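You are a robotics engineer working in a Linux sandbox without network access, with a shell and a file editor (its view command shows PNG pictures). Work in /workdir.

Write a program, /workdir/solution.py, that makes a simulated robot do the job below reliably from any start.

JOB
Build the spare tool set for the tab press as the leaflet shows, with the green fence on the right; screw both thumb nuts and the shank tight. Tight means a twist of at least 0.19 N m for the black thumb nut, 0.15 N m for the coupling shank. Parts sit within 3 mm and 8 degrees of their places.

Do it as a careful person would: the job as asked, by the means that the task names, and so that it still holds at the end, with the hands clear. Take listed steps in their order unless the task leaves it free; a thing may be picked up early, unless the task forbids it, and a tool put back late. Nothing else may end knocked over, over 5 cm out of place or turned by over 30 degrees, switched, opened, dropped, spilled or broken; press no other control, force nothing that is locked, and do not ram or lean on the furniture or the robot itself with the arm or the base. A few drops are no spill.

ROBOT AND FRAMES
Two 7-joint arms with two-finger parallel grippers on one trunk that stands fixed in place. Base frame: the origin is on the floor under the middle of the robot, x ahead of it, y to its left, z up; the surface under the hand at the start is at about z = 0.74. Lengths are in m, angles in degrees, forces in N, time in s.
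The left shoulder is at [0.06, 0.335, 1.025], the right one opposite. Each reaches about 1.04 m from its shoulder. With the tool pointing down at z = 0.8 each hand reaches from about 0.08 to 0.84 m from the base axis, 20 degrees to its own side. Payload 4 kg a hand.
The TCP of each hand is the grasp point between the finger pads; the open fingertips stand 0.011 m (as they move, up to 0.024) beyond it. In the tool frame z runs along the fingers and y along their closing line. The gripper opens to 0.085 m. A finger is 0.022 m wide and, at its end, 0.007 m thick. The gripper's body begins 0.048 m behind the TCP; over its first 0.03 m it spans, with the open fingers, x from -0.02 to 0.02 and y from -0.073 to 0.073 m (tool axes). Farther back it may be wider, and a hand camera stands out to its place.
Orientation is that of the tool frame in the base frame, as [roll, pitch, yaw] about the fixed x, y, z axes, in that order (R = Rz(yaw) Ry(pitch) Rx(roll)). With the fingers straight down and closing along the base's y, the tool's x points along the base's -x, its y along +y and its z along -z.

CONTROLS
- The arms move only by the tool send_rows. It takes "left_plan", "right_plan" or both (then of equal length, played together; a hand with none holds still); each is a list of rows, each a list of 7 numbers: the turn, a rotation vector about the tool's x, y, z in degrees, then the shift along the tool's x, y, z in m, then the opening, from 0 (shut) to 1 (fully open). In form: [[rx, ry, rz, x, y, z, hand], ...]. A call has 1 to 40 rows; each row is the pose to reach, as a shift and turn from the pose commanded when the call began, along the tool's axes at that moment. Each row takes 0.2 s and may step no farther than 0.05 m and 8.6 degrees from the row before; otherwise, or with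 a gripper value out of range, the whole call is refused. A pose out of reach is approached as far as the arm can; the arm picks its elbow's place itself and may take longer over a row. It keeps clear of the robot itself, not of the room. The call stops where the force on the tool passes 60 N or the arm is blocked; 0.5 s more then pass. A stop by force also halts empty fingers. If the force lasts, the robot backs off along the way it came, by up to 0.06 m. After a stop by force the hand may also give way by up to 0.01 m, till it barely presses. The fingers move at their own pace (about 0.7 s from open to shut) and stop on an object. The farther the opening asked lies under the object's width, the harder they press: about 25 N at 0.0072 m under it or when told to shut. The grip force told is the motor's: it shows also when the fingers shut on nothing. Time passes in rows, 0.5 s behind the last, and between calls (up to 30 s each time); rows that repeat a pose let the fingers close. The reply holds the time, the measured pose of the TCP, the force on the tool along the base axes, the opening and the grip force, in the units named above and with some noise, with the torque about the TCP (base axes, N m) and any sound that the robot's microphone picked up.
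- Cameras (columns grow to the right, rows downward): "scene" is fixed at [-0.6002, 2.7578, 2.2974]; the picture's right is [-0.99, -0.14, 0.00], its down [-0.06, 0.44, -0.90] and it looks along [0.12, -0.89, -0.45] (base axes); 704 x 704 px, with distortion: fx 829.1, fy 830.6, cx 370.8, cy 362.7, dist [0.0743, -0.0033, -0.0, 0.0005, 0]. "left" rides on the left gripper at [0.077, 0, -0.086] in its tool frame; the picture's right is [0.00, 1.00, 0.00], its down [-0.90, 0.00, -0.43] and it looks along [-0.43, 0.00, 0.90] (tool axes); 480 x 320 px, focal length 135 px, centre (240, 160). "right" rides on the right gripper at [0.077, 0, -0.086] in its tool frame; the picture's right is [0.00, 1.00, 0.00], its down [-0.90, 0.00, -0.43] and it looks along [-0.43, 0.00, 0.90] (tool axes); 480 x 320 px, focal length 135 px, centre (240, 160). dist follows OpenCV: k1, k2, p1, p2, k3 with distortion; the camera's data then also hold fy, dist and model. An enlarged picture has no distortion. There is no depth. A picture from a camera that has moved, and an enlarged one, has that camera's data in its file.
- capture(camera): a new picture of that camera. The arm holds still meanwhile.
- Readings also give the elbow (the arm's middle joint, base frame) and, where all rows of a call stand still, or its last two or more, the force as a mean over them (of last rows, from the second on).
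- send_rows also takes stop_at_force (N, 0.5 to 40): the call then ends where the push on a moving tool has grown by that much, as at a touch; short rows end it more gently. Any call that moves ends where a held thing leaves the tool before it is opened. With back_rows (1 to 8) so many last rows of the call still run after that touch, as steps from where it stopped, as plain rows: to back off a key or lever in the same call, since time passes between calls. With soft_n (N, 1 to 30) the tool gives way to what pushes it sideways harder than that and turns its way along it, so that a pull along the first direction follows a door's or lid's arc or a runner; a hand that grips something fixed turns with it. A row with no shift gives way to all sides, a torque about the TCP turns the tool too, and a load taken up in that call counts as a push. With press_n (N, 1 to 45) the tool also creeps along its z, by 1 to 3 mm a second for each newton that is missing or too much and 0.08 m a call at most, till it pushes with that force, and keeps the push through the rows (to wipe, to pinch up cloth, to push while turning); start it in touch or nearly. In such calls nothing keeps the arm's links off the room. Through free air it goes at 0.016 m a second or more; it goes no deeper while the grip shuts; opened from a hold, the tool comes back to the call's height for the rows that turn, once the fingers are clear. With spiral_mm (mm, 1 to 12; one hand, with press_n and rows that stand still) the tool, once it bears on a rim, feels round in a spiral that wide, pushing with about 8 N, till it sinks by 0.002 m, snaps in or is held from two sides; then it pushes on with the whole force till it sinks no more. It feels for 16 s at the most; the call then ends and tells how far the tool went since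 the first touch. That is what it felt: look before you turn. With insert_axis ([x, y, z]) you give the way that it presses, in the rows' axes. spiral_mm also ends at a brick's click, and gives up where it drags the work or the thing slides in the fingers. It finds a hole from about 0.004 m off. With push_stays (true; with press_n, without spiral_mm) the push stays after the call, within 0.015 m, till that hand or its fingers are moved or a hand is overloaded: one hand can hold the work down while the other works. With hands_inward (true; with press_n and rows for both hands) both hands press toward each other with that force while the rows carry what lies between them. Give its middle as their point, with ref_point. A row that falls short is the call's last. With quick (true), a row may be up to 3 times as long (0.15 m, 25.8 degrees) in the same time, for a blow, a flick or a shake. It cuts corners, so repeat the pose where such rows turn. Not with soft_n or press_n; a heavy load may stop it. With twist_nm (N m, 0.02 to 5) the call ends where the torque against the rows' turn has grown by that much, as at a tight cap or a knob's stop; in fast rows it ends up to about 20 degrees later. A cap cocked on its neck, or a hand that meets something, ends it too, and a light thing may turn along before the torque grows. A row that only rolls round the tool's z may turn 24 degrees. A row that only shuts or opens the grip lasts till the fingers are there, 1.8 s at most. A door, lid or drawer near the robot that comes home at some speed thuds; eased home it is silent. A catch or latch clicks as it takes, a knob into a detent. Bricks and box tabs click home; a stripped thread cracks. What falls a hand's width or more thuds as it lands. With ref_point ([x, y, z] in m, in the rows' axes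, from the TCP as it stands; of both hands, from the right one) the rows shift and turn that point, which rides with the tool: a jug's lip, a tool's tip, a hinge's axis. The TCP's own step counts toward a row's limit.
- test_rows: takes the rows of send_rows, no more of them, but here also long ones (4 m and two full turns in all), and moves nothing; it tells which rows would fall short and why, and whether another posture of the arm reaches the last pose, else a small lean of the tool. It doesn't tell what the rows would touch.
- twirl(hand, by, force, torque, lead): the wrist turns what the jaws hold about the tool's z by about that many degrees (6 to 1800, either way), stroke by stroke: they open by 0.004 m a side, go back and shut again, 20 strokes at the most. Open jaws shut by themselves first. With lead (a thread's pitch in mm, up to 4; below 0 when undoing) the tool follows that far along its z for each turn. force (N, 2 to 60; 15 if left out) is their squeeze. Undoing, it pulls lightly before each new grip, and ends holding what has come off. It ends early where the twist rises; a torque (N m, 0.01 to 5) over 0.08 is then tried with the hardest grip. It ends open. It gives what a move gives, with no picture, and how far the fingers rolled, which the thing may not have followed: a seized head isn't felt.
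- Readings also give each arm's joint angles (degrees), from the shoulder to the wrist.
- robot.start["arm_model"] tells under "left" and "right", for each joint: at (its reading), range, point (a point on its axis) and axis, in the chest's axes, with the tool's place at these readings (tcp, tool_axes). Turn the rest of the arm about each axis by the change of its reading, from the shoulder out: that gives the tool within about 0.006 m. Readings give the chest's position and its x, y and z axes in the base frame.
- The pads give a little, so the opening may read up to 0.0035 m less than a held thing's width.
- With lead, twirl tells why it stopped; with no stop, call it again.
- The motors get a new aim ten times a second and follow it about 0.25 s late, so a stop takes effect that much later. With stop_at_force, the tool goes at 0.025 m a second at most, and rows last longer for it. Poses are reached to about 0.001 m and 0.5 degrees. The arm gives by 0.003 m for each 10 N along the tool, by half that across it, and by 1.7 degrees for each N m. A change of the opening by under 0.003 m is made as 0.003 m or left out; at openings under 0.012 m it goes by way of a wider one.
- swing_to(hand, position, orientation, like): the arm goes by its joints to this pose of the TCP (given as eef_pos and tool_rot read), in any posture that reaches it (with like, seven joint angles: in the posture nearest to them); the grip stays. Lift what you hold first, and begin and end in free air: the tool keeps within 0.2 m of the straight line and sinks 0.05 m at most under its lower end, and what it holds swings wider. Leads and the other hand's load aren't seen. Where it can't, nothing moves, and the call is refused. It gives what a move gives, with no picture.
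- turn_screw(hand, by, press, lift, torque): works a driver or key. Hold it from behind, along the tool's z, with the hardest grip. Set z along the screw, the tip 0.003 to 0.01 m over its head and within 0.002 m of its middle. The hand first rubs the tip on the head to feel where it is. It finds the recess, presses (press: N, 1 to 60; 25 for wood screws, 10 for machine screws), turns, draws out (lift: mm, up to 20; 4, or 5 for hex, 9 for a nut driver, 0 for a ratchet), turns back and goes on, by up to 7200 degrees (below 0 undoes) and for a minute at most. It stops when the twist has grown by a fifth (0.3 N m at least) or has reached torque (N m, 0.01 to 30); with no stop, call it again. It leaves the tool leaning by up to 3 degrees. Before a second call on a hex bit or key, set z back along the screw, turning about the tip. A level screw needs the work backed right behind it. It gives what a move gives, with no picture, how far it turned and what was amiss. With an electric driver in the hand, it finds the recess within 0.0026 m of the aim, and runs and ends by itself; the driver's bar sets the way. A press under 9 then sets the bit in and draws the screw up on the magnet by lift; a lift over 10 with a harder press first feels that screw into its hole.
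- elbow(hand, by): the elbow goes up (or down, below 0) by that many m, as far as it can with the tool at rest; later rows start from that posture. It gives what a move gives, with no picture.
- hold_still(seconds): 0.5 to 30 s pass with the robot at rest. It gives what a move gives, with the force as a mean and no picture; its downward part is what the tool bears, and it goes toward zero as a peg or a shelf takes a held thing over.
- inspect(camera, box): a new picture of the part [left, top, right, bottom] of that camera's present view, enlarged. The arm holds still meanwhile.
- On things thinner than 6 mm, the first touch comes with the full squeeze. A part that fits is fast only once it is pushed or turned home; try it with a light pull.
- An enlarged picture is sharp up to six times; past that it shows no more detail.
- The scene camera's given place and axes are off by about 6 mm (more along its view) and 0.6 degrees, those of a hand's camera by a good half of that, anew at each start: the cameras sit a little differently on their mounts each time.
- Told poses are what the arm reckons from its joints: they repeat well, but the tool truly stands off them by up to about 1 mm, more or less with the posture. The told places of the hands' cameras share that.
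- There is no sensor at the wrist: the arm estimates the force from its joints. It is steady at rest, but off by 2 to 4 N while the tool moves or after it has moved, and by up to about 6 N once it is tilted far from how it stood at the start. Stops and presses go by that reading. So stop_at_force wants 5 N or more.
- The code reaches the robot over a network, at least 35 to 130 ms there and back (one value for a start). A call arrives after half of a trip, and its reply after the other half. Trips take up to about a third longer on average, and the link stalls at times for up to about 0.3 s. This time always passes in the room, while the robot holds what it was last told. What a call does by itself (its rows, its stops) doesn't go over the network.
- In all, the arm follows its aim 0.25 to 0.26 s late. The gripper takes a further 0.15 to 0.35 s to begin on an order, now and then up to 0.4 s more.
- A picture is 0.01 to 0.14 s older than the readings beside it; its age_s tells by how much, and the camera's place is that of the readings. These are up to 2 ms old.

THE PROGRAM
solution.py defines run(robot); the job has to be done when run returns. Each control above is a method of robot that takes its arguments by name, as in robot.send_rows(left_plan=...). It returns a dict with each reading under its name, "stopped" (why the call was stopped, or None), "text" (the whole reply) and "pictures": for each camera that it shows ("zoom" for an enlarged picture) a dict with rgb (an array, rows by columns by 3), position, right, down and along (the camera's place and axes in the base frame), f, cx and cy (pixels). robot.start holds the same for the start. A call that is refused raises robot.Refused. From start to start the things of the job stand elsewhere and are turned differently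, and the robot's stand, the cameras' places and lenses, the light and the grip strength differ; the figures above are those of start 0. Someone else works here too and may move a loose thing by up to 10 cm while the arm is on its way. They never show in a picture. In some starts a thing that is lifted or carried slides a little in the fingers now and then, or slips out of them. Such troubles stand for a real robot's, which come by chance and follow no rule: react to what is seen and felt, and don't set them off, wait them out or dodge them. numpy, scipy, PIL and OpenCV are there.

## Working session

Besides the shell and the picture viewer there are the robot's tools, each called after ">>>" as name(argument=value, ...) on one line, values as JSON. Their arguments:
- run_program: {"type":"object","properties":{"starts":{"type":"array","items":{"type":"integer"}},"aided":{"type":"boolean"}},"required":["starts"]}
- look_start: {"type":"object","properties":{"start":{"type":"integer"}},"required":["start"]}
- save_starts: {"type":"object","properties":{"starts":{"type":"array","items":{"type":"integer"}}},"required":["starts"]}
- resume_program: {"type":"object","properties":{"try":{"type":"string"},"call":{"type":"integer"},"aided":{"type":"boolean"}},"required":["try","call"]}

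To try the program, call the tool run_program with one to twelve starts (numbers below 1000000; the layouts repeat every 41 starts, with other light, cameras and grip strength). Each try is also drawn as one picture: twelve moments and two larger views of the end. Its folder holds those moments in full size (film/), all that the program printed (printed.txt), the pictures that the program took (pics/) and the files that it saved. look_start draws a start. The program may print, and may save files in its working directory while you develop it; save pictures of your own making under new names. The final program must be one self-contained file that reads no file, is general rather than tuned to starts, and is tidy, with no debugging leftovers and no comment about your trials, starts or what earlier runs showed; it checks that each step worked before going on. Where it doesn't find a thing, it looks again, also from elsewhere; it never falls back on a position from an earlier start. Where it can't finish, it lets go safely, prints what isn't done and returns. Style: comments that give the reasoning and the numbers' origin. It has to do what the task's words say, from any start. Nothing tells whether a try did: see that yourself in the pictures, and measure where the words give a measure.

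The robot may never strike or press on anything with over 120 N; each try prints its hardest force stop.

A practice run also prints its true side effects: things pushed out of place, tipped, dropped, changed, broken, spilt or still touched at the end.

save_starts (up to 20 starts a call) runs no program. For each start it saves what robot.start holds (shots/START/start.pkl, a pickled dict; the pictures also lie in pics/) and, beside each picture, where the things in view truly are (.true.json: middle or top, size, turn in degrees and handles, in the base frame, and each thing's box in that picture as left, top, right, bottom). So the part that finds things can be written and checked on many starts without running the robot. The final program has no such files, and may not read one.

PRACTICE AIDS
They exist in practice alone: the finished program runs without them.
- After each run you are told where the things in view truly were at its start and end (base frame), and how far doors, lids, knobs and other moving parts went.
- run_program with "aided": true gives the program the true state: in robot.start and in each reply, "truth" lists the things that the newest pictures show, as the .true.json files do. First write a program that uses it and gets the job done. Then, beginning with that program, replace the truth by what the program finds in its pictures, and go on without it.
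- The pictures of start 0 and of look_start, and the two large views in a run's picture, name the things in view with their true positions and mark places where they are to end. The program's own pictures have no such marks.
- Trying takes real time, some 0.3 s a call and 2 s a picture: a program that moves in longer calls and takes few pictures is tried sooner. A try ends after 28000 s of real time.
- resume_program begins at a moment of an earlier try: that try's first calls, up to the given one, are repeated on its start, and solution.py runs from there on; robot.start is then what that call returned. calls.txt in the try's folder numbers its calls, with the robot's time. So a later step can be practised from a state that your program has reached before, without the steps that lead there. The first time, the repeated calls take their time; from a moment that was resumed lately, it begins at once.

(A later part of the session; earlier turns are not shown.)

```bash
cd /workdir; cat src/d_parts.py src/e_search.py; cat dev/tail.py dev/x_fresh.py dev/off.py
```

```text
# ---------------------------------------------------------------------------------------------
# The parts. Sizes were measured in close pictures; order and places are those of the leaflet.
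# ---------------------------------------------------------------------------------------------

# A colour is a hue as (red - green, blue - green) / (red + green + blue), the shares of it that occur
# and its greatest brightness (the mat's is 1). Sheen pales a hue; steel takes on some of the mat's.
MAT = ((-0.11, 0.105), (0.8, 1.4), 9)
GREY = (MAT[0], (0, 0.3), 9)
BLACK = (MAT[0], (0, 0.3), 1.1)
SMOKE = ((-0.035, -0.075), (0.5, 1.4), 1.2)
YELLOW, GREEN, ORANGE, BROWN, RED = ((hue, (0.4, 1.4), 9) for hue in (
    (0.035, -0.24), (-0.165, -0.115), (0.26, -0.16), (0.31, -0.11), (0.42, 0)))

SAME = np.eye(3)
ON_SIDE, ON_END, OVER = turn(X, 90), turn(Y, 90), turn(X, 180)
HALF_TURN = [SAME, turn(Z, 180)]
ROUND = [turn(Z, a) for a in range(0, 360, 15)]
BLOCK, TUBE = (turns + [R @ OVER for R in turns] for turns in (HALF_TURN, ROUND))

# Where the fingers can take a part: the middle between them, their closing line, the width there, and
# how far the fingertips go beyond that middle.
Pinch = collections.namedtuple("Pinch", "middle line width beyond")


class Kind:
    """A kind of part, in the frame in which it is built in.

    alike    the turns that leave it the same
    rests    how it can lie on the mat; the first is how it is laid out
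    pinches  the first is the one that has room in the tool set
    """

    def __init__(self, name, shape, tint, alike, rests, pinches):
        self.name, self.shape, self.tint, self.alike = name, shape, tint, alike
        self.rests = [pose((0, 0, TABLE - (shape.points() @ R[2]).min()), R) for R in rests]
        self.pinches = [Pinch(*pinch) for pinch in pinches]
        self.spread = FLAT                       # how unsure its pose is, given its rest
        self.seeds = [pose(R=R) for R in HALF_TURN[:1 + (len(alike) == 1)]]      # changes to try on a rough pose

    def nearest(self, T, to):
        """Pose T, turned within the part's symmetry so that it is closest to the pose `to`."""
        R = max(self.alike, key=lambda R: np.trace(to[:3, :3].T @ T[:3, :3] @ R))
        if len(self.alike) >= len(ROUND):
            R = R @ turn(Z, -heading(to[:3, :3].T @ T[:3, :3] @ R @ X))
        return T @ pose(R=R)


def bar(name, size, tint, holes, beyond, rests=(SAME, ON_SIDE), **more):
    """A plain block, taken across its width. To be turned off its side it is taken by its ends, where a
    finger that leans by 45 degrees is 1 mm off the mat both before and after."""
    length, width, height = size
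    pinches = [((0, 0, 0), Y, width, beyond), ((0, 8.8 - width / 2, 8.8 - height / 2), X, length, 0)]
    return Kind(name, block(*size, holes, **more), tint, BLOCK, rests, pinches[:1 + (length < 80)])


PINS = ((16, 0), (-16, 0))
BASE = Kind("tool base", base_shape(), GREY, [SAME], [], [])
BASE.rests = [pose((0, 0, TABLE))]
BASE_BOX = list(itertools.product((-92, 92), (-67, 67), (0, 15)))          # what a picture of it takes in
# The fingertips end 1.3 mm or more over the pocket's walls and over whatever a part is laid on.
INSULATOR = Kind("insulator", insulator_shape(), YELLOW, HALF_TURN, (SAME, ON_SIDE, turn(Y, 156)),
                 [((0, 0, 6), X, 3.7, 3.3), ((0, 0, -8), Y, 23, 4), ((0, 0, -8), X, 76.2, 4)])
ANVIL = bar("anvil", (34.8, 22.8, 15.7), GREY, (), -0.7, (SAME, ON_SIDE, ON_END))
RISER = bar("riser bar", (51.9, 19.8, 11), GREY, PINS, 4)
BED = bar("bed", (156, 58, 10), BROWN, itertools.product((58, -58), (16, -16)), 1.5, [SAME], radius=3.55)
STOP = bar("end stop", (56, 24.8, 8), BLACK, PINS, 2.6)
FENCE = bar("side fence", (56, 24.8, 8), GREEN, PINS, 2.6)
CLAMP = bar("slotted clamp", (50, 19, 7), ORANGE, [(0, 0)], 2.1, slot=16)
NUT = Kind("thumb nut", nut_shape(), BLACK, ROUND, (SAME, OVER, ON_SIDE), [((0, 0, 1.5), Y, 24.9, 5)])
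SLEEVE = Kind("sleeve", tube(10, 5.4, 45), RED, TUBE, (SAME, ON_SIDE), [((0, 0, 9), Y, 20, 9)])
RAM = Kind("ram plate", ram_shape(), GREY, [SAME], (SAME, ON_SIDE, turn(X, -90), turn(X, 150)),
           [((0, 0, 0), Y, 27.8, 7), ((42.5, -28, -2), X, 10, 9), ((-42.5, -28, -2), X, 10, 9)])   # or a bracket
SHANK = Kind("shank", shank_shape(), GREY, ROUND, (ON_SIDE, SAME, OVER), [((0, 0, 3), Y, 24.4, 8)])
# The guard is taken off its middle, so that the finger behind it misses the shank.
GUARD = Kind("guard", block(86, 3.8, 50), SMOKE, BLOCK, (SAME, ON_SIDE), [((27, 0, 16), Y, 3.8, 9)])
IN_HOLDERS = (RAM, GUARD)
GUARD.rests[0][2, 3] += 4                        # the holder's floor
RAM.spread = FREE                                # it lies on a cradle, on other parts or tipped over
RAM.seeds = [pose(R=R @ turn(X, a)) for R in HALF_TURN for a in (20, 0, -22, -45, -68)]
SHANK.seeds = [pose(R=R) for R in ROUND[::2]]    # it mirrors the mat, so its outline tells little
GUARD.seeds = [pose((x, 0, 0)) for x in (0, -7, 7)]          # from above, its ends are easily mistaken

# A step: the part, its place in the base's frame, and from how high over that place it has to come
# straight down (the pocket's walls, the pins, the posts or the brackets).
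Step = collections.namedtuple("Step", "kind place drop")
ACROSS = turn(Z, 90)
STEPS = [Step(kind, pose((x, y, z), R), drop) for kind, xs, y, z, R, drop in (
    (INSULATOR, [0], 36, 26, SAME, 11),
    (ANVIL, [-20.7, 20.7], 36, 29, SAME, 15),    # 0.7 outward: the walls have a lead-in, the fin has none
    (RISER, [-58, 58], -14, 21.5, ACROSS, 44),
    (BED, [0], -14, 32, SAME, 33),
    (STOP, [-58], -14, 41, ACROSS, 23),
    (FENCE, [58], -14, 41, ACROSS, 23),
    (CLAMP, [-58, 58], -14, 48.5, ACROSS, 15),
    (NUT, [-58, 58], -30, 59, SAME, 8),
    (SLEEVE, [-64, 64], 36, 38.5, SAME, 68),
    (RAM, [0], 36, 68, SAME, 23),
    (SHANK, [0], 36, 91, SAME, 8.5),
    (GUARD, [0], 16.7, 78, SAME, 22)) for x in xs]


# ---------------------------------------------------------------------------------------------
# Search: colour proposes places on the mat, the fit of the edges decides
# ---------------------------------------------------------------------------------------------

CELL = 1.5                                      # of the maps, in mm
BENCH = (200, -480, 900, 480)                   # the part of the table that is searched


def grid(area, cell=CELL):
    return np.stack(np.meshgrid(np.arange(area[0], area[2], cell), np.arange(area[1], area[3], cell)), -1)


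def plan_view(views, xy, z, tint):
    """How much each view shows that colour at the points xy of a level plane; NaN where it can't tell."""
    points = np.dstack([xy, np.full(xy.shape[:2], z)])
    return np.array([sample(view.likeness(tint), view.project(points), np.nan) for view in views])


def footprint(shape, R, size):
    """The shape from above as a mask of the maps' cells, about its origin."""
    mask = np.zeros((2 * size + 1, 2 * size + 1), np.uint8)
    for corners in shape.corners:
        outline = (((corners @ R.T)[:, :2] / CELL + size) * 16).astype(np.int32)
        cv2.fillConvexPoly(mask, cv2.convexHull(outline), 1, shift=4)
    return mask


def proposals(kind, rest, views, area):
    """(Score, pose)s where the part's top is filled with its colour and stands out from what is around it."""
    xy, solids = grid(area), [apply(rest, corners) for corners in kind.shape.corners]
    sizes = [np.ptp(corners[:, :2], axis=0).prod() for corners in solids]
    top = max(corners[:, 2].max() for corners, size in zip(solids, sizes) if size > max(sizes) / 2) - 1
    seen = plan_view(views, xy, top, kind.tint) ** (0.5 if kind.tint is GREY else 1)     # steel mirrors other hues
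    mean = np.nansum(seen, 0) / np.maximum(np.isfinite(seen).sum(0), 1)
    colour = (mean + np.nan_to_num(np.fmin.reduce(seen, 0))).astype(np.float32) / 2
    if area is BENCH:
        bare = ((plan_view(views, xy, TABLE + 2, MAT) > 0.3).any(0) | (kind in IN_HOLDERS)).astype(np.float32)
    else:                                        # on the base, steel differs from steel by its shade alone
        shades = [sample(view.image, view.project(np.dstack([xy, np.full(xy.shape[:2], top)]))) for view in views]
    radius = norm(apply(rest, kind.shape.points())[:, :2]).max()
    yaws = np.linspace(0, 180, int(radius * 0.7), endpoint=False)     # the ends move 4.5 mm a step
    scores = []
    for yaw in yaws:
        inside = footprint(kind.shape, turn(Z, yaw) @ rest[:3, :3], int(radius / CELL) + 7)
        ring, wide = (cv2.dilate(inside, np.ones((n, n), np.uint8)) - inside for n in (7, 11))
        inside, ring, wide = (mask / mask.sum() for mask in (inside, ring, wide))
        if area is BENCH:
            scores.append(cv2.filter2D(colour, -1, inside - ring) * (0.3 + 0.7 * cv2.filter2D(bare, -1, wide)))
        else:
            standing_out = np.mean([contrast(cv2.filter2D(shade, -1, inside - ring)) for shade in shades], 0)
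            scores.append(standing_out / 100 * cv2.filter2D(colour, -1, inside) ** 2)
    best, which = np.max(scores, 0), np.argmax(scores, 0)
    peaks = np.argwhere((best == cv2.dilate(best, np.ones((9, 9), np.uint8))) & (best > 0.04))
    return [(best[peak], pose((*xy[peak], 0), turn(Z, yaws[which[peak]])) @ rest) for peak in map(tuple, peaks)]


def plainness(kind, T, views, others=()):
    """How much of what shows of the part's main body has its colour and no edge that it shouldn't have."""
    corners = kind.shape.corners[0]
    points = np.random.default_rng(0).dirichlet(np.full(len(corners), 2 / len(corners)), 400) @ corners
    for x, y, r, half_length in kind.shape.holes:
        points = points[np.hypot((abs(points[:, 0] - x) - half_length).clip(0), points[:, 1] - y) > r + 1]
    points, values = apply(T, points), [np.zeros(10)]
    for view in views:
        uv = view.project(points[view.shows(points, others)])
        edges = view.outline(kind.shape, T)[1]
        if len(uv) and len(edges):
            apart = norm(uv[:, None] - edges).min(1)
            clear = apart > max(2, 1.2 * view.scale(T[:3, 3]))
            change = sum(contrast(sample(view.image, uv[None] + d) - sample(view.image, uv[None] - d)) for d in np.eye(2))
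            allowed = (sample(view.image, uv[None]).mean(-1) + 25) * (0.18 + 1.8 / (apart + 1e-3) ** 2)   # edges blur
            colour = np.nan_to_num(sample(view.likeness(kind.tint), uv[None])) ** 0.5
            values.append((colour * np.exp(-(change / allowed) ** 2))[0, clear])
    return float(np.concatenate(values).mean())


def bare_ground(shape, T, views, others):
    """The share of the ground round the shape that is mat, as far as no known thing hides it."""
    ground = apply(T, shape.samples[::3, :3] + 4 * np.sign(shape.samples[::3, :3])) * (1, 1, 0) + TABLE * Z
    seen = [np.ones(5)]
    for view in views:
        uv = view.project(ground[view.shows(ground, [*others, (shape, T)])])
        seen += [sample(view.likeness(MAT), uv[None])[0]] if len(uv) else []
    return float(np.mean(~(np.concatenate(seen) < 0.25)))


def merit(kind, T, views, others=()):
    """How well the views bear out that the part lies at T, from 0 to 1. Its edges have to show on every
    side, and mat around them: a corner of some larger thing, or a picture on a leaflet, lacks that."""
    facing, hit = edge_hits(kind.shape, T, views, others, 0.6)       # the shapes leave out the chamfers
    sides = (facing @ polygon(8, 1).T).clip(0) ** 4
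    all_round = ((hit @ sides + 2 * hit.sum() / (len(hit) + 10)) / (sides.sum(0) + 3)).min()
    ground = 1 if kind in IN_HOLDERS else bare_ground(kind.shape, T, views, others)
    return float(all_round * plainness(kind, T, views, others) ** 0.5 * (1 + ground) / 2)


def nearest_views(views, T):
    """The nearest views that show the place; of one hand if there are enough, as the arms disagree a little."""
    views = sorted((view for view in views if view.shows(T[None, :3, 3])[0]),
                   key=lambda view: norm(view.camera[:3, 3] - T[:3, 3]))[:6]
    own = [view for view in views if view.mount is views[0].mount]
    return (own if len(own) > 1 else views)[:4]


def beside(T, things):
    return [thing for thing in things if norm(thing[1][:3, 3] - T[:3, 3]) < 160]


def search(kind, views, rests, others=(), area=BENCH):
    """Finds parts of that kind, apart from the other (shape, pose)s, that lie in one of the rests: on the
    mat or, given the base's area, at any height on that. Returns (merit, pose)s, best first."""
    lifts, most, spread = ([0], 6, kind.spread) if area is BENCH else (range(15, 80, 8), 12, FREE)
    found = []
    for rest in rests:
        places = []
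        for _, T in sorted((proposal for z in lifts for proposal in proposals(kind, shifted(rest, z * Z), views, area)),
                           key=lambda proposal: -proposal[0]):
            if (len(places) < most and sum(norm((T - other)[:2, 3]) < 10 for other in places) < 2
                    and not any(shape.holds(apply(inv(at), T[:3, 3]), 2) for shape, at in others)):
                places.append(T)
        for T in places:
            near, around = nearest_views(views, T), beside(T, others)
            seeds = [pose(T[:3, 3], turn(Z, heading(T[:3, 0]))) @ seed @ pose(R=rest[:3, :3]) for seed in kind.seeds]
            rough = [fit(kind.shape, seed, near[:3], spread, (6, 4, 3, 2), around) for seed in seeds]
            T, _ = fit(kind.shape, max(rough, key=lambda r: r[1])[0], near, spread, (2, 1.5, 1, 1), around)
            found.append((merit(kind, T, near, around), T))
    return sorted(found, key=lambda f: -f[0])


def polish(kind, T, views, others):
    """Tries poses round T that lean or lie higher, as those of a part that lies on something."""
    near, around, random = nearest_views(views, T), beside(T, others), np.random.default_rng(0)
    best = merit(kind, T, near, around), T
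    for _ in range(3):
        seeds = [nudged(best[1] @ seed, random.normal(size=6) * (4, 4, 4, 12, 12, 4), pose(best[1][:3, 3]))
                 for seed in (kind.seeds * 14)[:14]]
        rough = [fit(kind.shape, seed, near[:3], FREE, (6, 4, 3, 2), around) for seed in seeds]
        for T, _ in sorted(rough, key=lambda r: -r[1])[:3]:
            T, _ = fit(kind.shape, T, near, FREE, (2, 1.5, 1, 1), around)
            if apply(T, kind.shape.points())[:, 2].min() > TABLE - 3.5:
                best = max(best, (merit(kind, T, near, around), T), key=lambda b: b[0])
    return best


def refit(kind, T, views, spread, others):
    """Pose T, made good by close views. Returns its merit in the last of them, and the pose."""
    seeds = [T, aligned(kind.shape, T, views[-1], others)]
    seeds = [seed @ pose(R=R) for seed in seeds for R in ROUND[:4 if kind is SHANK else 1]]     # for its hexagon
    spread = np.minimum(spread, (20, 20, 1.5, 3, 3, 20))         # views from one side tell depth and tilt poorly
    fits = [fit(kind.shape, seed, views, spread, (4, 3, 2, 1.5, 1, 0.7, 0.5), others)[0] for seed in seeds]
    return max(((merit(kind, T, views[-1:], others), T) for T in fits), key=lambda found: found[0])




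# ======== development only ========
_print = print
def print(*a):
    if a[0].startswith(('CRASH', 'built')): _print(*a)
    else: LOG('PRINT', *a)
import pickle, time, traceback, os, sys
_L = open('log.txt', 'w'); _t0 = time.time(); _n = [0]; _job = [None]
np.set_printoptions(suppress=True, linewidth=200, precision=2)
def LOG(*a): _print(*a, file=_L, flush=True)
def _p6(T): return np.r_[T[:3, 3], turn_of(T[:3, :3])].round(2)
_call = Arm.call
def call(self, control, **kw):
    t = time.time(); r = _call(self, control, **kw); n = self.name; _n[0] += 1; R = self.reply
    rows = kw.get(n + '_plan'); o = {k: v for k, v in kw.items() if k not in (n + '_plan', 'hand', 'position', 'orientation', 'like')}
    LOG(f"  #{_n[0]} t={R['time_s']} ({time.time()-t:.1f}s) {n[0]} {control if not rows else len(rows)} {o or ''} p={self.pose[:3,3].round(1)} att={self.attitude(self.pose).round(0)} w={self.width:.1f} F={R[n+'_wrist_force']} Mz={R[n+'_moment'][2]}" + (f" q={[round(x) for x in R[n+'_joint angles']]}" if (r and 'as much as' not in r) or DEV.get('q') else ''), ('STOP ' + (r[:14] if 'as much as' in r else r[:260])) if r else '')
    extra = [l for l in R['text'].split('\n') if not l.startswith(('time_s', 'left_', 'right_', 'chest', 'stopped in', 'truth')) and 'joints allow' not in l]
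    if extra: LOG('     |', ' | '.join(extra)[:600])
    return r
Arm.call = call
_views = []
_look = Arm.look
def look(self, points=None, box=(0, 0, 480, 320)):
    insp = self.robot.inspect; keep = {}
    class R:
        def inspect(s, **kw): keep['r'] = insp(**kw); return keep['r']
    robot, self.robot = self.robot, R()
    try: v = _look(self, points, box)
    finally: self.robot = robot
    _note(keep['r']); _n[0] += 1; z = keep['r']['pictures']['zoom']; v.rgb = z['rgb']; v.n = _n[0]
    pickle.dump(dict(z, tcp=self.pose[:3, 3], w=self.width, hand=self.name, mount=self.mount.copy()), open(f'v{_n[0]:03d}.pkl', 'wb'))
    return v
Arm.look = look
def _draw(v, items, others=()):
    im = np.ascontiguousarray(v.rgb[:, :, ::-1]).copy()
    for shape, T in items:
        _, uv, n = v.outline(shape, T, others)
        if not len(uv): continue
        o, st = v.edges_near(uv, n, 3)
        for u, oo, s in zip(uv, o, st): cv2.circle(im, tuple((u * 16).astype(int)), 8, (0, 255, 0) if abs(oo) < 1.5 and s > 0.04 else (0, 0, 255), -1, cv2.LINE_AA, 4)
    return im
_fit = fit; _best = {}
def fit(shape, T, views, spread, reaches=(4, 3, 2, 1.5, 1, 0.7, 0.5, 0.5), others=(), axes=np.eye(3)):
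    U, share = _fit(shape, T, views, spread, reaches, others, axes)
    if len(views) == 1 and reaches[-1] < 0.8 and len(reaches) != 7 or len(views) == 1 and reaches[0] < 4 and reaches[-1] < 0.8:
        v = views[0]; key = (v.n, id(shape))
        if share > _best.get(key, -1):
            _best[key] = share; im = _draw(v, [(shape, U)], others); cv2.putText(im, f'      {share:.2f}', (3, 14), 0, 0.5, (0, 255, 255), 1); cv2.imwrite(f'f{v.n:03d}.jpg', im)
            LOG(f'    fit v{v.n} {share:.2f} moved', np.r_[(U - T)[:3, 3] @ axes, turn_of(U[:3, :3] @ T[:3, :3].T) @ axes], 'spread', spread[2])
    return U, share
_merit = merit; _lastmerit = [0]
def merit(kind, T, views, others=()):
    m = _lastmerit[0] = _merit(kind, T, views, others)
    if sys._getframe(1).f_code.co_name == 'see_placed':
        v = views[0]; im = _draw(v, [(kind.shape, T)], others); cv2.putText(im, f'      m {m:.2f}', (3, 30), 0, 0.5, (0, 255, 255), 1); cv2.imwrite(f'f{v.n:03d}.jpg', im); LOG(f'    merit v{v.n} {kind.name} {m:.2f} at {T[:3,3].round(1)} up {uprightness(kind, T):.0f}')
    return m
_refit = refit
def refit(kind, T0, views, spread, others):
    m, T = _refit(kind, T0, views, spread, others); v = views[-1]
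    im = _draw(v, [(kind.shape, T)], others); cv2.putText(im, f'      m {m:.2f}', (3, 30), 0, 0.5, (0, 255, 255), 1); cv2.imwrite(f'f{v.n:03d}.jpg', im); LOG(f'    merit v{v.n} {kind.name} {m:.2f} at {T[:3,3].round(1)} up {uprightness(kind, T):.0f} moved {distance(T, T0)[0]:.1f}')
    return m, T
_truth = {}
def _note(reply):
    for t in reply.get('truth') or []: _truth[t['name'], round(t['centre'][0], 2), round(t['centre'][1], 2)] = t
_sv = Job.survey
def survey(self):
    _truth.clear(); pickle.dump(_state() if _job[0] else None, open(f'survey{_n[0]:04d}.pk', 'wb')); _sv(self)
    pickle.dump(dict(truth=list(_truth.values()), n=_n[0]), open(f'truth{_n[0]:04d}.pk', 'wb'))
    for k in self.carried & {s.kind for s in STEPS[len(self.built):]}:
        w = k.name.split()[-1 if k is not RAM else 0]
        for t in _truth.values():
            if t['name'].endswith(w) or k is RAM and w in t['name'] or k is RISER and 'riser' in t['name']: LOG('   truth', t['name'], [round(1000 * x) for x in t['centre']], 'yaw', t.get('yaw'), 'tilt', t.get('tilt'))
Job.survey = survey
_bi = Job.build_in; _drops = {}
def build_in(self, way, step, guesses):
    if 'drops' in DEV and not _drops:
        rng = np.random.default_rng(int(abs(self.arms[0].focal * 1000 + self.arms[0].shoulder.sum() * 1000 + self.base[0, 3])) + DEV.get('seed', 0)); _drops[-1] = None
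        for i in DEV['drops'] if isinstance(DEV['drops'], list) else rng.choice(DEV.get('among', 16), DEV['drops'], replace=False): _drops[int(i)] = rng.uniform((-110, -85), (110, 85))
    xy = _drops.pop(len(self.built), None)
    if xy is None: return _bi(self, way, step, guesses)
    arm = way.arm; goal = pose(apply(self.base, (*xy, 0)), turn(Z, 25) @ way.goal[:3, :3])
    arm.travel(arm.raised(goal)); arm.grip(OPEN); arm.load = None; LOG(f'DROP {step.kind.name} at base {xy.round()} = {goal[:2,3].round()}')
    raise Trouble('injected drop')
Job.build_in = build_in
def _wrap(name, show):
    f = getattr(Job, name)
    def g(self, *a, **k):
        t = time.time(); _job[0] = self
        r = f(self, *a, **k)
        LOG(f'{name} [{time.time()-t:.0f}s]', show(self, a, r)); return r
    setattr(Job, name, g)
_wrap('calibrate', lambda s, a, r: f'{a[0].name} base {_p6(s.base)} mount {_p6(inv(MOUNT) @ a[0].mount)}')
_wrap('take_stock', lambda s, a, r: '\n' + '\n'.join(f'   {p.kind.name} {p.T[:3,3].round(0)} yaw {heading(p.T[:3,0]):.0f} up {uprightness(p.kind, p.T):.0f} m {p.merit:.2f}' for p in s.loose))
_wrap('plan', lambda s, a, r: f'''=== {len(s.built)} {r.part.kind.name} c{r.cost:.1f} aside={int(r.aside)} from {r.part.T[:3,3].round(0)} {r.arm.name[0]} {r.arm.attitude(r.part.T @ r.grasp.tool).round(0)} {"PUSH" if r.grasp.pinch is None else f"w{r.grasp.pinch.width:.0f} skew {distance(r.grasp.tool, r.grasp.settled)[1]:.0f}"} to {r.goal[:3,3].round(0)} {r.arm.attitude(r.goal).round(0)}''')
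_sh = Job.see_held
def see_held(self, arm, kind, guesses=()):
    self._before = arm.load[1] if arm.load else None; return _sh(self, arm, kind, guesses)
Job.see_held = see_held
_wrap('see_held', lambda s, a, r: f'{a[1].name} vs guess (tool axes) {(a[0].load[1] - s._before)[:3,3]} {turn_of(a[0].load[1][:3,:3] @ s._before[:3,:3].T)} {r}')
_wrap('see_base', lambda s, a, r: _p6(s.base))
_wrap('see_placed', lambda s, a, r: f'RESULT {a[1].kind.name} h={r if r is None else round(r, 1)} merit {_lastmerit[0]:.2f}')
_wrap('screw', lambda s, a, r: r)
_T = Trouble.__init__
def _tinit(self, *a):
    _T(self, *a); LOG('TROUBLE', sys._getframe(1).f_code.co_name, str(a[0])[:130])
Trouble.__init__ = _tinit
if DEV.get('noscrew'):
    def _noscrew(self, arm, step, goal, back_off): raise _Skip
    class _Skip(Exception): pass
    Job.screw = _noscrew; _fin = Job.finish
    def finish(self, step):
        try: return _fin(self, step)
        except _Skip: return True
    Job.finish = finish
_wrap('lower', lambda s, a, r: f'{r} off {(a[0].pose - a[2])[:3,3]}')
def _state():
    j = _job[0]; kinds = [k for k in globals().values() if isinstance(k, Kind)]
    return dict(carried=[k.name for k in j.carried], fumbled=[k.name for k in j.fumbled], base=j.base, built=len(j.built), loose=[(p.kind.name, p.T) for p in j.loose], clutter=j.clutter, mounts=[a.mount for a in j.arms], aims=[a.aim for a in j.arms], parked=[a.parked for a in j.arms], openings=[a.opening for a in j.arms], n=_n[0], commanded=[(a.commanded, a.doubt) for a in j.arms], bases=[a.base for a in j.arms], replies=[{k: v for k, v in a.reply.items() if k != 'pictures'} for a in j.arms], shoulders=[a.shoulder for a in j.arms])
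_do = Job.do
def do(self, step):
    _job[0] = self; pickle.dump(_state(), open(f'state{len(self.built):02d}.pk', 'wb')); LOG(f'STEP {len(self.built)} after call {_n[0]}')
    if len(self.built) >= DEV.get('stop', 99): raise Trouble('dev stop')
    return _do(self, step)
Job.do = do
_run = run
def _resume(robot):
    st = pickle.load(open(DEV['state'], 'rb')); kinds = {k.name: k for k in globals().values() if isinstance(k, Kind)}
    class Rb: start = pickle.load(open('/workdir/shots/0/start.pkl', 'rb'))
    DEV['resumed'] = True
    j = _job[0] = Job(Rb); j.base = st['base']; j.built = STEPS[:st['built']]; j.loose = [Part(kinds[n], T) for n, T in st['loose']]; j.clutter = st['clutter']; _n[0] = st['n']
    for i, a in enumerate(j.arms):
        a.robot = robot; a.mount[:] = st['mounts'][i]; a.aim = st['aims'][i]; a.parked = st['parked'][i]; a.opening = st['openings'][i]; a.commanded, a.doubt = st['commanded'][i] if 'commanded' in st else (a.aim, 10 * SCATTER); a.base = st['bases'][i]; a.reply = st['replies'][i]; a.shoulder = st['shoulders'][i]
    j.carried = {kinds[n] for n in st.get('carried', [])}; j.fumbled |= {kinds[n] for n in st.get('fumbled', [])}
    if 'experiment' in globals(): return experiment(j, robot)
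    try:
        for step in STEPS[st['built']:]: j.do(step); j.built.append(step)
    except Trouble as e: print('Not done:', e)
    for a in j.arms: a.park()
def run(robot):
    try: (_resume if 'state' in DEV else _run)(robot)
    except Exception: LOG(traceback.format_exc()); print('CRASH', traceback.format_exc()[-300:])
    LOG(f'END real {time.time()-_t0:.0f}s built', len(_job[0].built) if _job[0] else None); print('built', len(_job[0].built) if _job[0] else None)
def experiment(j, robot):
    for a in j.arms: a.reply = robot.start; a.restart(); a.parked = False; a.opening = a.width
    j.clutter = None; step = STEPS[len(j.built)]; j.carried.add(step.kind); j.fumbled.add(step.kind); _n[0] = DEV['n']
    j.do(step); j.built.append(step)
# offline helpers: execs the src files into this namespace
import glob,pickle,sys,time
for f in sorted(glob.glob('/workdir/src/*.py')): exec(compile(open(f).read(),f,'exec'))
sys.path.insert(0,'/workdir/dev')
from mont import mont
np.set_printoptions(suppress=True,linewidth=180,precision=2)
def load_data(s,run='010'):
    d=pickle.load(open(f'/workdir/runs/{run}_start{s}/data.pkl','rb')); M={h:MOUNT.copy() for h in('left','right')}; V=[]
    for z in d['views']:
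        v=View(z,np.array(z['tcp'])*1000,z['w']*1000,M[z['hand']]); v.tag=z['tag']; v.hand=z['hand']; v.rgb=z['rgb']; V.append(v)
    truth={(t['name'],tuple(t['centre'])):t for t in d['truth']+sum([z.get('truth') or [] for z in d['views']],[])}
    return V,list(truth.values()),M
def draw(v,items,sc=1,others=()):
    im=cv2.resize(np.ascontiguousarray(v.rgb[:,:,::-1]),None,fx=sc,fy=sc,interpolation=cv2.INTER_CUBIC)
    for shape,T in items:
        _,uv,n=v.outline(shape,T,others)
        if not len(uv): continue
        o,st=v.edges_near(uv,n,3)
        for u,oo,s in zip(uv,o,st): cv2.circle(im,tuple(((u+0.5)*sc*16-8).astype(int)),10,(0,255,0) if abs(oo)<1.2 and s>0.04 else (0,0,255),-1,cv2.LINE_AA,4)
    return im
def calibrated(s):
    V,truth,M=load_data(s); t=[t for t in truth if t['name']=='tool base'][0]; B0=pose([t['centre'][0]*1000,t['centre'][1]*1000,740],turn(Z,t['yaw'])); out={}
    for h in M: out[h]=calibrate(base_shape(),B0,[v for v in V if v.hand==h and v.tag=='calib'])
    return V,truth,M,B0,out
def cached(s):
    V,truth,M=load_data(s); M0,B=pickle.load(open('/workdir/dev/calib.pk','rb'))[s]
    for h in M: M[h][:]=M0[h]
    return V,truth,B
import os,re
def survey_views(run,s,first=0):
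    d=f'/workdir/runs/{run}_start{s}'; st=pickle.load(open(d+'/state00.pk','rb')); M=dict(zip(('left','right'),st['mounts'])); V=[]
    for f in sorted(glob.glob(d+'/v*.pkl'),key=lambda f:int(re.findall(r'v(\d+)',f)[-1])):
        n=int(re.findall(r'v(\d+)',f)[-1])
        if n<first: continue
        z=pickle.load(open(f,'rb')); v=View(z,z['tcp'],z['w'],M[z['hand']]); v.rgb=z['rgb']; v.n=n; v.hand=z['hand']; V.append(v)
        if len(V)==16: break
    return V,st
def one_view(run,s,n):
    z=pickle.load(open(f'/workdir/runs/{run}_start{s}/v{n:03d}.pkl','rb')); v=View(z,z['tcp'],z['w'],z['mount']); v.rgb=z['rgb']; v.n=n; v.hand=z['hand']; return v
def truth_of(s):
    out={}
    for f in glob.glob(f'/workdir/shots/{s%41}/**/*.true.json',recursive=True):
        import json; j=json.load(open(f)); j=j if isinstance(j,list) else j.get('things',j)
        for t in j: out[t['name'],tuple(t['centre'])]=t
    return list(out.values())
class Rb: start=pickle.load(open('/workdir/shots/0/start.pkl','rb'))
def good(s,first=0):
    """run-018 survey with good mounts"""
    Ms,B=pickle.load(open('/workdir/dev/cal18.pk','rb'))[s]; V,_=survey_views('018',s,first)
    for v in V: v.mount=Ms[v.hand]
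    return V,B
def good_view(s,n):
    v=one_view('018',s,n); v.mount=pickle.load(open('/workdir/dev/cal18.pk','rb'))[s][0][v.hand]; return v
```

```bash
cd /workdir; cat src/b_shapes.py src/c_vision.py; cat dev/tr.sh dev/lg.sh
```

```text
# ---------------------------------------------------------------------------------------------
# Shapes: unions of convex solids that know their edges
# ---------------------------------------------------------------------------------------------

class Shape:
    """A rigid thing in its own frame.

    Its edges are kept as samples about `gap` mm apart. Each is a row: point, tangent and the
    normals of the two faces that meet there. An edge can show if either face looks at the camera.
    """

    def __init__(self, gap=1.5):
        self.gap = gap
        self.samples = np.zeros((0, 12))
        self.solids = []       # each a set of planes (normal, offset) with the solid behind them
        self.corners = []      # each solid's corner points
        self.rounds = []       # cylinders, whose outlines depend on where they are seen from
        self.holes = []

    def steps(self, length, least):
        n = max(least, round(length / self.gap))
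        return (np.arange(n) + 0.5) / n

    def line(self, a, b, n1, n2):
        a, b = np.array(a, float), np.array(b, float)
        t = self.steps(norm(b - a), 7)
        rest = np.tile(np.r_[unit(b - a), n1, n2], (len(t), 1))
        self.samples = np.vstack([self.samples, np.hstack([a + np.outer(t, b - a), rest])])

    def rim(self, x, y, r, z, up, outer, arc=(0, 360)):
        span = np.radians(arc[1] - arc[0])
        a = np.radians(arc[0]) + span * self.steps(span * r, round(span * 3))
        c, s, o = np.cos(a), np.sin(a), 0 * a
        face = np.c_[o, o, o + up]
        rows = np.c_[x + r * c, y + r * s, z + o, -s, c, o, face, np.c_[c, s, o] if outer else face]
        self.samples = np.vstack([self.samples, rows])
        return self

    def solid(self, outline, z0, z1):
        """Adds an upright prism's body, without edges. Returns its sides' normals."""
        side = np.roll(outline, -1, 0) - outline
        normals = unit(np.c_[side[:, 1], -side[:, 0], 0 * side[:, 0]])
        planes = np.c_[normals, (normals[:, :2] * outline).sum(1)]
        self.solids.append(np.vstack([planes, [0, 0, 1, z1], [0, 0, -1, -z0]]))
        self.corners.append(np.array([[*p, z] for z in (z0, z1) for p in outline]))
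        return normals

    def prism(self, outline, z0, z1):
        normals = self.solid(np.array(outline, float), z0, z1)
        for i, a in enumerate(outline):
            b = outline[(i + 1) % len(outline)]
            self.line([*a, z1], [*b, z1], normals[i], Z)
            self.line([*a, z0], [*b, z0], normals[i], -Z)
            self.line([*a, z0], [*a, z1], normals[i], normals[i - 1])
        return self

    def box(self, xs, ys, zs):
        return self.prism(rectangle(xs, ys), *zs)

    def cylinder(self, x, y, r, z0, z1, rims=(-1, 1)):
        for up in rims:
            self.rim(x, y, r, z1 if up > 0 else z0, up, outer=True)
        self.rounds.append((x, y, r, z0, z1))
        self.solid(polygon(12, r) + (x, y), z0, z1)
        return self

    def hole(self, x, y, r, z0, z1, half_length=0):
        """A through hole, or a slot along x."""
        for z, up in ((z0, -1), (z1, 1)):
            self.rim(x + half_length, y, r, z, up, False, (-90, 90))
            self.rim(x - half_length, y, r, z, up, False, (90, 270))
            for side in (y - r, y + r) if half_length else ():
                self.line([x - half_length, side, z], [x + half_length, side, z], up * Z, up * Z)
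        self.holes.append((x, y, r, half_length))
        return self

    def points(self):
        return np.vstack(self.corners)

    def holds(self, points, grow=0.0):
        """Which points lie in the shape, grown by that much."""
        return np.any([(points @ planes[:, :3].T < planes[:, 3] + grow).all(-1) for planes in self.solids], 0)

    def hides(self, points, eye, grow=-0.15):
        """Which points the shape, grown by that much, hides from the eye (all in its frame)."""
        hidden = np.zeros(len(points), bool)
        for planes in self.solids:
            height = points @ planes[:, :3].T - planes[:, 3] - grow
            rate = (eye - points) @ planes[:, :3].T + 1e-9
            t = -height / rate
            hidden |= np.where(rate < 0, t, 0).max(1) < np.where(rate > 0, t, 1).min(1).clip(max=1)
        return hidden

    def edges(self, eye):
        """The edge samples that show from the eye: points and tangents."""
        rows = [self.samples]
        for x, y, r, z0, z1 in self.rounds:
            towards = eye * (1, 1, 0) - (x, y, 0)
            z = z0 + (z1 - z0) * self.steps(z1 - z0, 2)
            for side in (1, -1) if norm(towards) > r else ():
                out = turn(Z, side * np.degrees(np.arccos(r / norm(towards)))) @ unit(towards)
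                rest = np.tile(np.r_[Z, unit(eye - (x, y, z0)), Z], (len(z), 1))
                rows.append(np.hstack([out * r + (x, y, 0) + np.outer(z, Z), rest]))
        rows = np.vstack(rows)
        sight = unit(eye - rows[:, :3])
        rows = rows[np.maximum((sight * rows[:, 6:9]).sum(1), (sight * rows[:, 9:]).sum(1)) > 0.05]
        rows = rows[~self.hides(rows[:, :3], eye)]
        return rows[:, :3], rows[:, 3:6]


def rectangle(xs, ys):
    (x0, x1), (y0, y1) = sorted(xs), sorted(ys)
    return np.array([(x0, y0), (x1, y0), (x1, y1), (x0, y1)], float)


def polygon(corners, radius):
    a = np.arange(corners) * 2 * np.pi / corners
    return radius * np.c_[np.cos(a), np.sin(a)]


def block(length, width, height, holes=(), radius=3.8, slot=0):
    """A box about its middle, long along x, with through holes at the given (x, y)."""
    shape = Shape(1.5 if length < 100 else 2.5)
    shape.box((-length / 2, length / 2), (-width / 2, width / 2), (-height / 2, height / 2))
    for x, y in holes:
        shape.hole(x, y, radius, -height / 2, height / 2, slot)
    return shape


def tube(radius, bore, height):
    return Shape().cylinder(0, 0, radius, -height / 2, height / 2).hole(0, 0, bore, -height / 2, height / 2)


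def base_shape():
    """Origin on the mat under its middle; x to the right, y towards the posts (the leaflet's back)."""
    shape = Shape(2.5).box((-85, 85), (-60, 60), (2, 15))
    for side in (1, -1):
        for x, y, r, top in ((64, 36, 4.95, 84), (58, 2, 2.95, 50), (58, -30, 2.95, 59.6)):   # post, dowel, stud
            shape.cylinder(side * x, y, r, 15, top - 1.5, rims=(-1,))
            shape.rim(side * x, y, r - 1, top, 1, outer=False)                     # the tip's chamfer
        shape.solid(rectangle((side * 39, side * 42.7), (19.8, 52.2)), 15, 26.4)   # the pocket's walls
        shape.solid(rectangle((-39, 39), (36 + side * 12.5, 36 + side * 16.2)), 15, 26.4)
    # The walls are chamfered inside, so only their outer edges are sharp.
    shape.samples = np.vstack([shape.samples, Shape(2.5).box((-42.7, 42.7), (19.8, 52.2), (15, 26.4)).samples])
    return shape


def insulator_shape():
    return Shape().box((-38.1, 38.1), (-11.5, 11.5), (-10, -5.9)).box((-1.85, 1.85), (-11.5, 11.5), (-5.9, 10))


def nut_shape():
    return Shape(1.2).cylinder(0, 0, 12.45, -3.5, 7).cylinder(0, 0, 8, -7, -3.5, rims=(-1,)).hole(0, 0, 3.3, -7, 7)


def ram_shape():
    """Origin in the middle of the plate, with the stud above, the punch below and the brackets at -y."""
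    shape = block(155.7, 27.8, 13.6, ((64, 0), (-64, 0)), 5.65).cylinder(0, 0, 3.6, 6.8, 15.3, rims=(1,))
    for side in (1, -1):
        shape.box((side * 2, side * 36.8), (-8.3, 8.3), (-20.8, -6.8))
        shape.box((side * 37.6, side * 47.4), (-24.5, -13.9), (-17.7, 7.2))
    return shape


def shank_shape():
    """Along z: the hexagon with the threaded hole, a collar, a groove and the head."""
    shape = Shape(1.2).prism(polygon(6, 12.55), -16, -6).rim(0, 0, 4.2, -16, -1, outer=False)
    return shape.cylinder(0, 0, 12.2, -6, 0).cylinder(0, 0, 9, 2, 8).cylinder(0, 0, 12.2, 10, 15.4)



# ---------------------------------------------------------------------------------------------
# Vision: shapes are fitted to the edges in enlarged pictures of the hand cameras
# ---------------------------------------------------------------------------------------------

# A hand camera in its tool's frame, as the robot tells it; the axes are right, down and along.
MOUNT = pose((76.8, 0, -86.7), turn(Y, -25.47) @ turn(Z, 90))
SIZE = np.array([480, 320])


def tip_depth(width):
    """How far the fingertips stand beyond the TCP. They swing on 57 mm links, 11 mm out when open."""
    return 11 + np.sqrt(57.15 ** 2 - (width / 2 - 5.3) ** 2) - 43.4


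def finger_shape(width):
    """What the hand hides from its own camera, in the tool's frame."""
    shape, tip = Shape(), tip_depth(width)
    for side in (1, -1):
        for x, thick, z in ((11, 7.5, (tip - 20, tip)), (11, 13, (tip - 40, tip - 8)), (19, 34, (-70, tip - 38))):
            shape.solid(rectangle((-x, x), (side * width / 2, side * (width / 2 + thick))), *z)
    shape.solid(rectangle((-21, 21), (-75, 75)), -80, -42)
    return shape


class View:
    """One picture, with the pose of the tool whose camera took it."""

    def __init__(self, picture, tcp, width, mount):
        axes = np.array([picture["right"], picture["down"], picture["along"]]).T
        self.tool = pose(tcp, Rotation.from_matrix(axes).as_matrix() @ MOUNT[:3, :3].T)
        self.mount = mount               # shared with the arm, so calibration corrects older views too
        self.fingers = finger_shape(width)
        self.f = picture["f"]
        self.centre = np.array([picture["cx"], picture["cy"]]) - 0.5     # pixel middles are whole numbers
        self.image = cv2.GaussianBlur(picture["rgb"].astype(np.float32), (0, 0), 0.8)
        self.tints = {}

    @property
    def camera(self):
        return self.tool @ self.mount

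    def project(self, points):
        q = apply(inv(self.camera), points)
        return self.f * q[..., :2] / np.maximum(q[..., 2:], 1) + self.centre

    def scale(self, point):
        """Pixels per mm at that point."""
        return self.f / max(apply(inv(self.camera), point)[2], 1)

    def shows(self, points, others=()):
        """Which points lie in the picture, hidden neither by the hand nor by the other (shape, pose)s."""
        uv = self.project(points)
        seen = ((uv > 2) & (uv < SIZE - 3)).all(1)
        for shape, T, grow in [(self.fingers, self.tool, 1.0)] + [(*other, -0.1) for other in others]:
            back = inv(T)
            seen[seen] = ~shape.hides(apply(back, points[seen]), apply(back, self.camera[:3, 3]), grow)
        return seen

    def likeness(self, tint):
        """A picture of how much each pixel has that colour, from 0 to 1; NaN on the hand."""
        if tint not in self.tints:
            rgb = self.image + 3
            mat = rgb[(rgb[..., 1] > 1.25 * rgb[..., 0]) & (rgb[..., 2] > 1.1 * rgb[..., 1])]
            mat = np.median(mat, 0) if len(mat) > 10000 else (67, 100, 127)
            rgb = rgb / mat * (0.67, 1, 1.27)    # the mat's known blue tells the camera's cast and gain
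            chroma = (rgb[..., ::2] - rgb[..., 1:2]) / rgb.sum(-1, keepdims=True)
            # Sheen pales a colour towards grey, and grey steel takes on some of the mat's blue.
            ray, shares, brightest = tint
            share = np.clip(chroma @ ray / np.dot(ray, ray), *shares)
            off = norm(chroma - share[..., None] * ray) / (0.025 + 0.12 * share * norm(ray))
            off += (rgb.mean(-1) - brightest).clip(0) / 0.4
            hand = np.zeros(off.shape, np.uint8)
            for corners in self.fingers.corners:
                outline = self.project(apply(self.tool, corners)).clip(-1e4, 1e4).astype(np.int32)
                cv2.fillConvexPoly(hand, cv2.convexHull(outline), 1)
            self.tints[tint] = np.where(hand, np.nan, np.exp(-off ** 2)).astype(np.float32)
        return self.tints[tint]

    def outline(self, shape, T, others=()):
        """The shape's edge samples that show here: points, their pixels and the edges' normals there."""
        points, tangents = shape.edges(apply(inv(T), self.camera[:3, 3]))
        points, tangents = apply(T, points), tangents @ T[:3, :3].T
        seen = self.shows(points, others)
        points, tangents = points[seen], tangents[seen]
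        uv = self.project(points)
        along = unit(self.project(points + 0.1 * tangents) - uv)
        return points, uv, along[:, ::-1] * (1, -1)

    def edges_near(self, uv, normals, reach):
        """Looks across each expected edge, `reach` pixels either way. Gives the offset of the most
        likely edge and its contrast as a share of the brightness there."""
        t = np.arange(-np.ceil(reach) - 1, np.ceil(reach) + 1.1, 0.5)
        line = uv[:, None] + normals[:, None] * t[:, None]
        along = (normals[:, ::-1] * (1, -1))[:, None]
        profile = sum(sample(self.image, line + k * along) for k in (-1.5, 0, 1.5)) / 3
        slope = contrast(profile[:, 2:] - profile[:, :-2])
        before, here, after = slope[:, :-2], slope[:, 1:-1], slope[:, 2:]
        t, strength = t[2:-2], here / (profile[:, 2:-2].mean(2) + 25)
        merit = np.where((here >= before) & (here > after), np.sqrt(strength) * np.exp(-(t / reach) ** 2), 0)
        best = np.arange(len(uv)), merit.argmax(1)
        curve = np.minimum(before[best] - 2 * here[best] + after[best], -1e-6)
        between = np.clip(0.25 * (before[best] - after[best]) / curve, -0.25, 0.25)
        return t[best[1]] + between, strength[best] * (merit[best] > 0)

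    def equations(self, shape, T, reach_mm, others=()):
        """For each edge sample: its point, how its pixel moves across the edge as the point moves,
        how far off the picture's edge is, and a weight that fades for weak or distant edges."""
        points, uv, normals = self.outline(shape, T, others)
        if not len(points):
            return points, points, np.zeros(0), np.zeros(0)
        reach = max(2.0, reach_mm * self.scale(T[:3, 3]))
        offset, strength = self.edges_near(uv, normals, reach)
        weight = np.clip(strength / 0.12, 0, 1) * np.clip(1 - (offset / reach) ** 2, 0, 1) ** 2
        return points, self.slopes(points, uv, normals), offset, weight

    def equations_to(self, points, pixels, weight):
        """The same for points that should fall on the given pixels."""
        normals = np.tile(np.eye(2), (len(points), 1))
        points, pixels = np.repeat(points, 2, 0), np.repeat(pixels, 2, 0)
        uv = self.project(points)
        return points, self.slopes(points, uv, normals), ((pixels - uv) * normals).sum(1), np.full(len(uv), weight)

    def slopes(self, points, uv, normals):
        return np.stack([((self.project(points + 0.01 * e) - uv) * normals).sum(1) / 0.01 for e in (X, Y, Z)], 1)


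def sample(image, uv, outside=None):
    uv = uv.astype(np.float32)
    border = cv2.BORDER_REPLICATE if outside is None else cv2.BORDER_CONSTANT
    return cv2.remap(image, uv[..., 0], uv[..., 1], cv2.INTER_LINEAR, borderMode=border, borderValue=outside)


def contrast(change):
    """The size of a change of colour. Hue counts more than brightness, which shadows change too."""
    grey = change.mean(-1, keepdims=True)
    return norm(1.5 * (change - grey) + grey)


def motion_slopes(points, slopes, frame):
    """Turns slopes by a point's motion into slopes by the shift and turn of a frame, in its axes."""
    R = frame[:3, :3]
    return np.hstack([slopes @ R, np.radians(np.cross(points - frame[:3, 3], slopes)) @ R])


def nudged(T, step, frame):
    """T after the shift and turn `step` of a frame that it is fixed to."""
    return frame @ pose(step[:3], turn(step[3:])) @ inv(frame) @ T


# Errors of neighbouring edge samples aren't independent, so each counts as if it were 1.5 px off.
EDGE_NOISE = 1.5
FLAT = (20, 20, 0.01, 0.01, 0.01, 20)        # how unsure a pose is: along x, y, z and about them
FREE = (20, 20, 20, 30, 30, 30)


def fit(shape, T, views, spread, reaches=(4, 3, 2, 1.5, 1, 0.7, 0.5, 0.5), others=(), axes=np.eye(3)):
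    """Refines pose T so that the shape's edges fall on those in the views.

    `spread` tells how far T may be off along and about `axes`; `reaches` are the search ranges
    of the rounds in mm. Returns the pose and the share of the edges that were found in place.
    """
    prior, total = np.diag(1 / np.square(spread, dtype=float)), np.zeros(6)
    for reach in reaches:
        frame = pose(T[:3, 3], axes)
        H, b = prior.copy(), -prior @ total
        for view in views:
            points, slopes, offset, weight = view.equations(shape, T, reach, others)
            J = motion_slopes(points, slopes, frame)
            H += J.T @ (J * weight[:, None]) / EDGE_NOISE ** 2
            b += J.T @ (weight * offset) / EDGE_NOISE ** 2
        step = np.linalg.solve(H, b)
        total += step
        T = nudged(T, step, frame)
    return T, agreement(shape, T, views, others)


def edge_hits(shape, T, views, others, slack_mm):
    """For each visible edge sample: the level direction in which it faces away from the shape's middle,
    and how surely an edge of the picture lies right on it."""
    facings, hits = [np.zeros((0, 2))], [np.zeros(0)]
    for view in views:
        points, uv, normals = view.outline(shape, T, others)
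        if len(uv):
            slack = max(1.0, slack_mm * view.scale(T[:3, 3]))
            offset, strength = view.edges_near(uv, normals, max(3, 1.5 * slack))
            hits.append(np.clip(strength / 0.06, 0, 1) * np.exp(-0.5 * (offset / slack) ** 2))
            outward = normals * np.sign(((uv - view.project(T[:3, 3])) * normals).sum(1, keepdims=True))
            facings.append(unit(view.slopes(points, uv, outward))[:, :2])
    return np.vstack(facings), np.concatenate(hits)


def agreement(shape, T, views, others=()):
    """The share of the shape's visible edges that have an edge of the picture right on them. It is
    taken in the level direction where it is least, since long edges alone fit many a thing."""
    facing, hit = edge_hits(shape, T, views, others, 0.35)
    expected = facing.T @ facing + 5 * np.eye(2)             # a few misses: a glimpse can't score well
    return float(np.linalg.eigvals(np.linalg.solve(expected, facing.T @ (facing * hit[:, None]))).real.min())


def aligned(shape, T, view, others=(), rises=(0,)):
    """Pose T, shifted by up to 16 mm sideways, and by one of the rises, to where the shape's edges best fall
    on the picture's. It tries all shifts, since from over 3 mm off a fit may settle on the wrong edges."""
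    points, _, normals = view.outline(shape, T, others)
    if len(points) < 10:
        return T
    slopes = [cv2.Sobel(view.image, -1, *order, ksize=1) for order in ((1, 0), (0, 1))]
    angles = np.radians(np.arange(0, 180, 15))
    edges = [contrast(np.cos(a) * slopes[0] + np.sin(a) * slopes[1]) / (view.image.mean(-1) + 25) for a in angles]
    edges = np.array([cv2.GaussianBlur(np.pad(e.clip(0, 0.2), 1), (0, 0), view.scale(T[:3, 3]) / 2) for e in edges])
    which = np.round(np.degrees(np.arctan2(normals[:, 1], normals[:, 0])) / 15).astype(int) % len(angles)
    shifts = np.array(list(itertools.product(range(-16, 17), range(-16, 17), rises)))
    few = slice(None, None, len(points) // 300 + 1)
    u, v = np.round(view.project(points[few] + shifts[:, None]) + 1).clip(0, SIZE + 1).astype(int).T
    return shifted(T, shifts[edges[which[few, None], v, u].sum(0).argmax()])


def calibrate(shape, T, views, others):
    """Finds the true mount of the one camera that took the views, and the pose of the shape, which
    lies level. The views have to differ in place, turn and lean. Returns that pose and the agreement."""
    mount, corners = views[0].mount, shape.points()[::4]
    # Each picture is first matched by itself; the first rounds go by where that puts the shape's corners.
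    alone = [fit(shape, aligned(shape, T, view, others, range(-16, 17, 4)), [view], (3, 3, 3, 1, 1, 1),
                 (3, 2, 1.5, 1), others) for view in views]
    marks = [(view.project(apply(at, corners)), share ** 4) for view, (at, share) in zip(views, alone)]
    # The task gives about 3 mm, more along the view, and 0.35 degrees for the mounts.
    prior = np.diag(1 / np.square([20, 20, 2, 0.01, 0.01, 20] + [3, 3, 5] + [0.5] * 3))
    total = np.zeros(12)
    for reach in (0, 0, 0, 3, 2, 1.5, 1, 1, 0.7, 0.7):
        frame = pose(T[:3, 3])
        H, b = prior.copy(), -prior @ total
        for view, mark in zip(views, marks):
            points, slopes, offset, weight = (view.equations(shape, T, reach, others) if reach else
                                              view.equations_to(apply(T, corners), *mark))
            J = np.hstack([motion_slopes(points, slopes, frame), -motion_slopes(points, slopes, view.camera)])
            H += J.T @ (J * weight[:, None]) / EDGE_NOISE ** 2
            b += J.T @ (weight * offset) / EDGE_NOISE ** 2
        step = np.linalg.solve(H, b)
        total += step
        T = nudged(T, step[:6], frame)
        mount[:] = mount @ pose(step[6:9], turn(step[9:]))
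    return T, agreement(shape, T, views, others)


#!/bin/bash
# compact list of troubles per start
for d in /workdir/runs/$1_start${2:-*}; do python3 - $d <<'P'
import sys,re,itertools
step=None;out=[];n=0
for l in open(sys.argv[1]+'/log.txt'):
    if l.startswith('STEP'): step=l.split()[1]
    m=re.match(r' +#(\d+)',l)
    if m: n=m.group(1)
    if l.startswith('TROUBLE'):
        t=l.split(None,2)[2].strip(); t=re.sub(r'the (left|right) arm was stopped in row.*: the held thing left.*','SLIP',t)
        t=t.replace("isn't seen where it was",'UNSEEN').replace('the fingers met something on their way to','BUMP').replace('the ','')[:50]
        out.append((step,t,n))
    if 'Error' in l: out.append((step,l.strip()[:80],n))
    if l.startswith('END'): end=l.split()[2]+' b'+l.split()[-1]
print(sys.argv[1].split('start')[1],end,'; '.join(f"{k[0]}@{g[0][2]} {k[1]}"+(f' x{len(g)}' if len(g)>1 else '') for k,g in ((k,list(g)) for k,g in itertools.groupby(out,lambda o:o[:2]))))
P
done
#!/bin/bash
# lg.sh RUN START [from-regex to-regex [maxlines]] ; without range: summary
f=/workdir/runs/$1_start$2/log.txt
if [ -z "$3" ]; then grep -h "^plan\|^lower.*False\|RESULT\|^screw\|TROUBLE\|END\|Trace\|Error\|heard" $f | cut -c1-150 | sed 's/  */ /g' | head -${N:-70}
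else sed -n "/$3/,/$4/p" $f | grep -v "att=\[ *-\?0\. *-8\. *0\. 180" | cut -c1-${W:-190} | sed 's/  */ /g' | head -${5:-45}; fi
```

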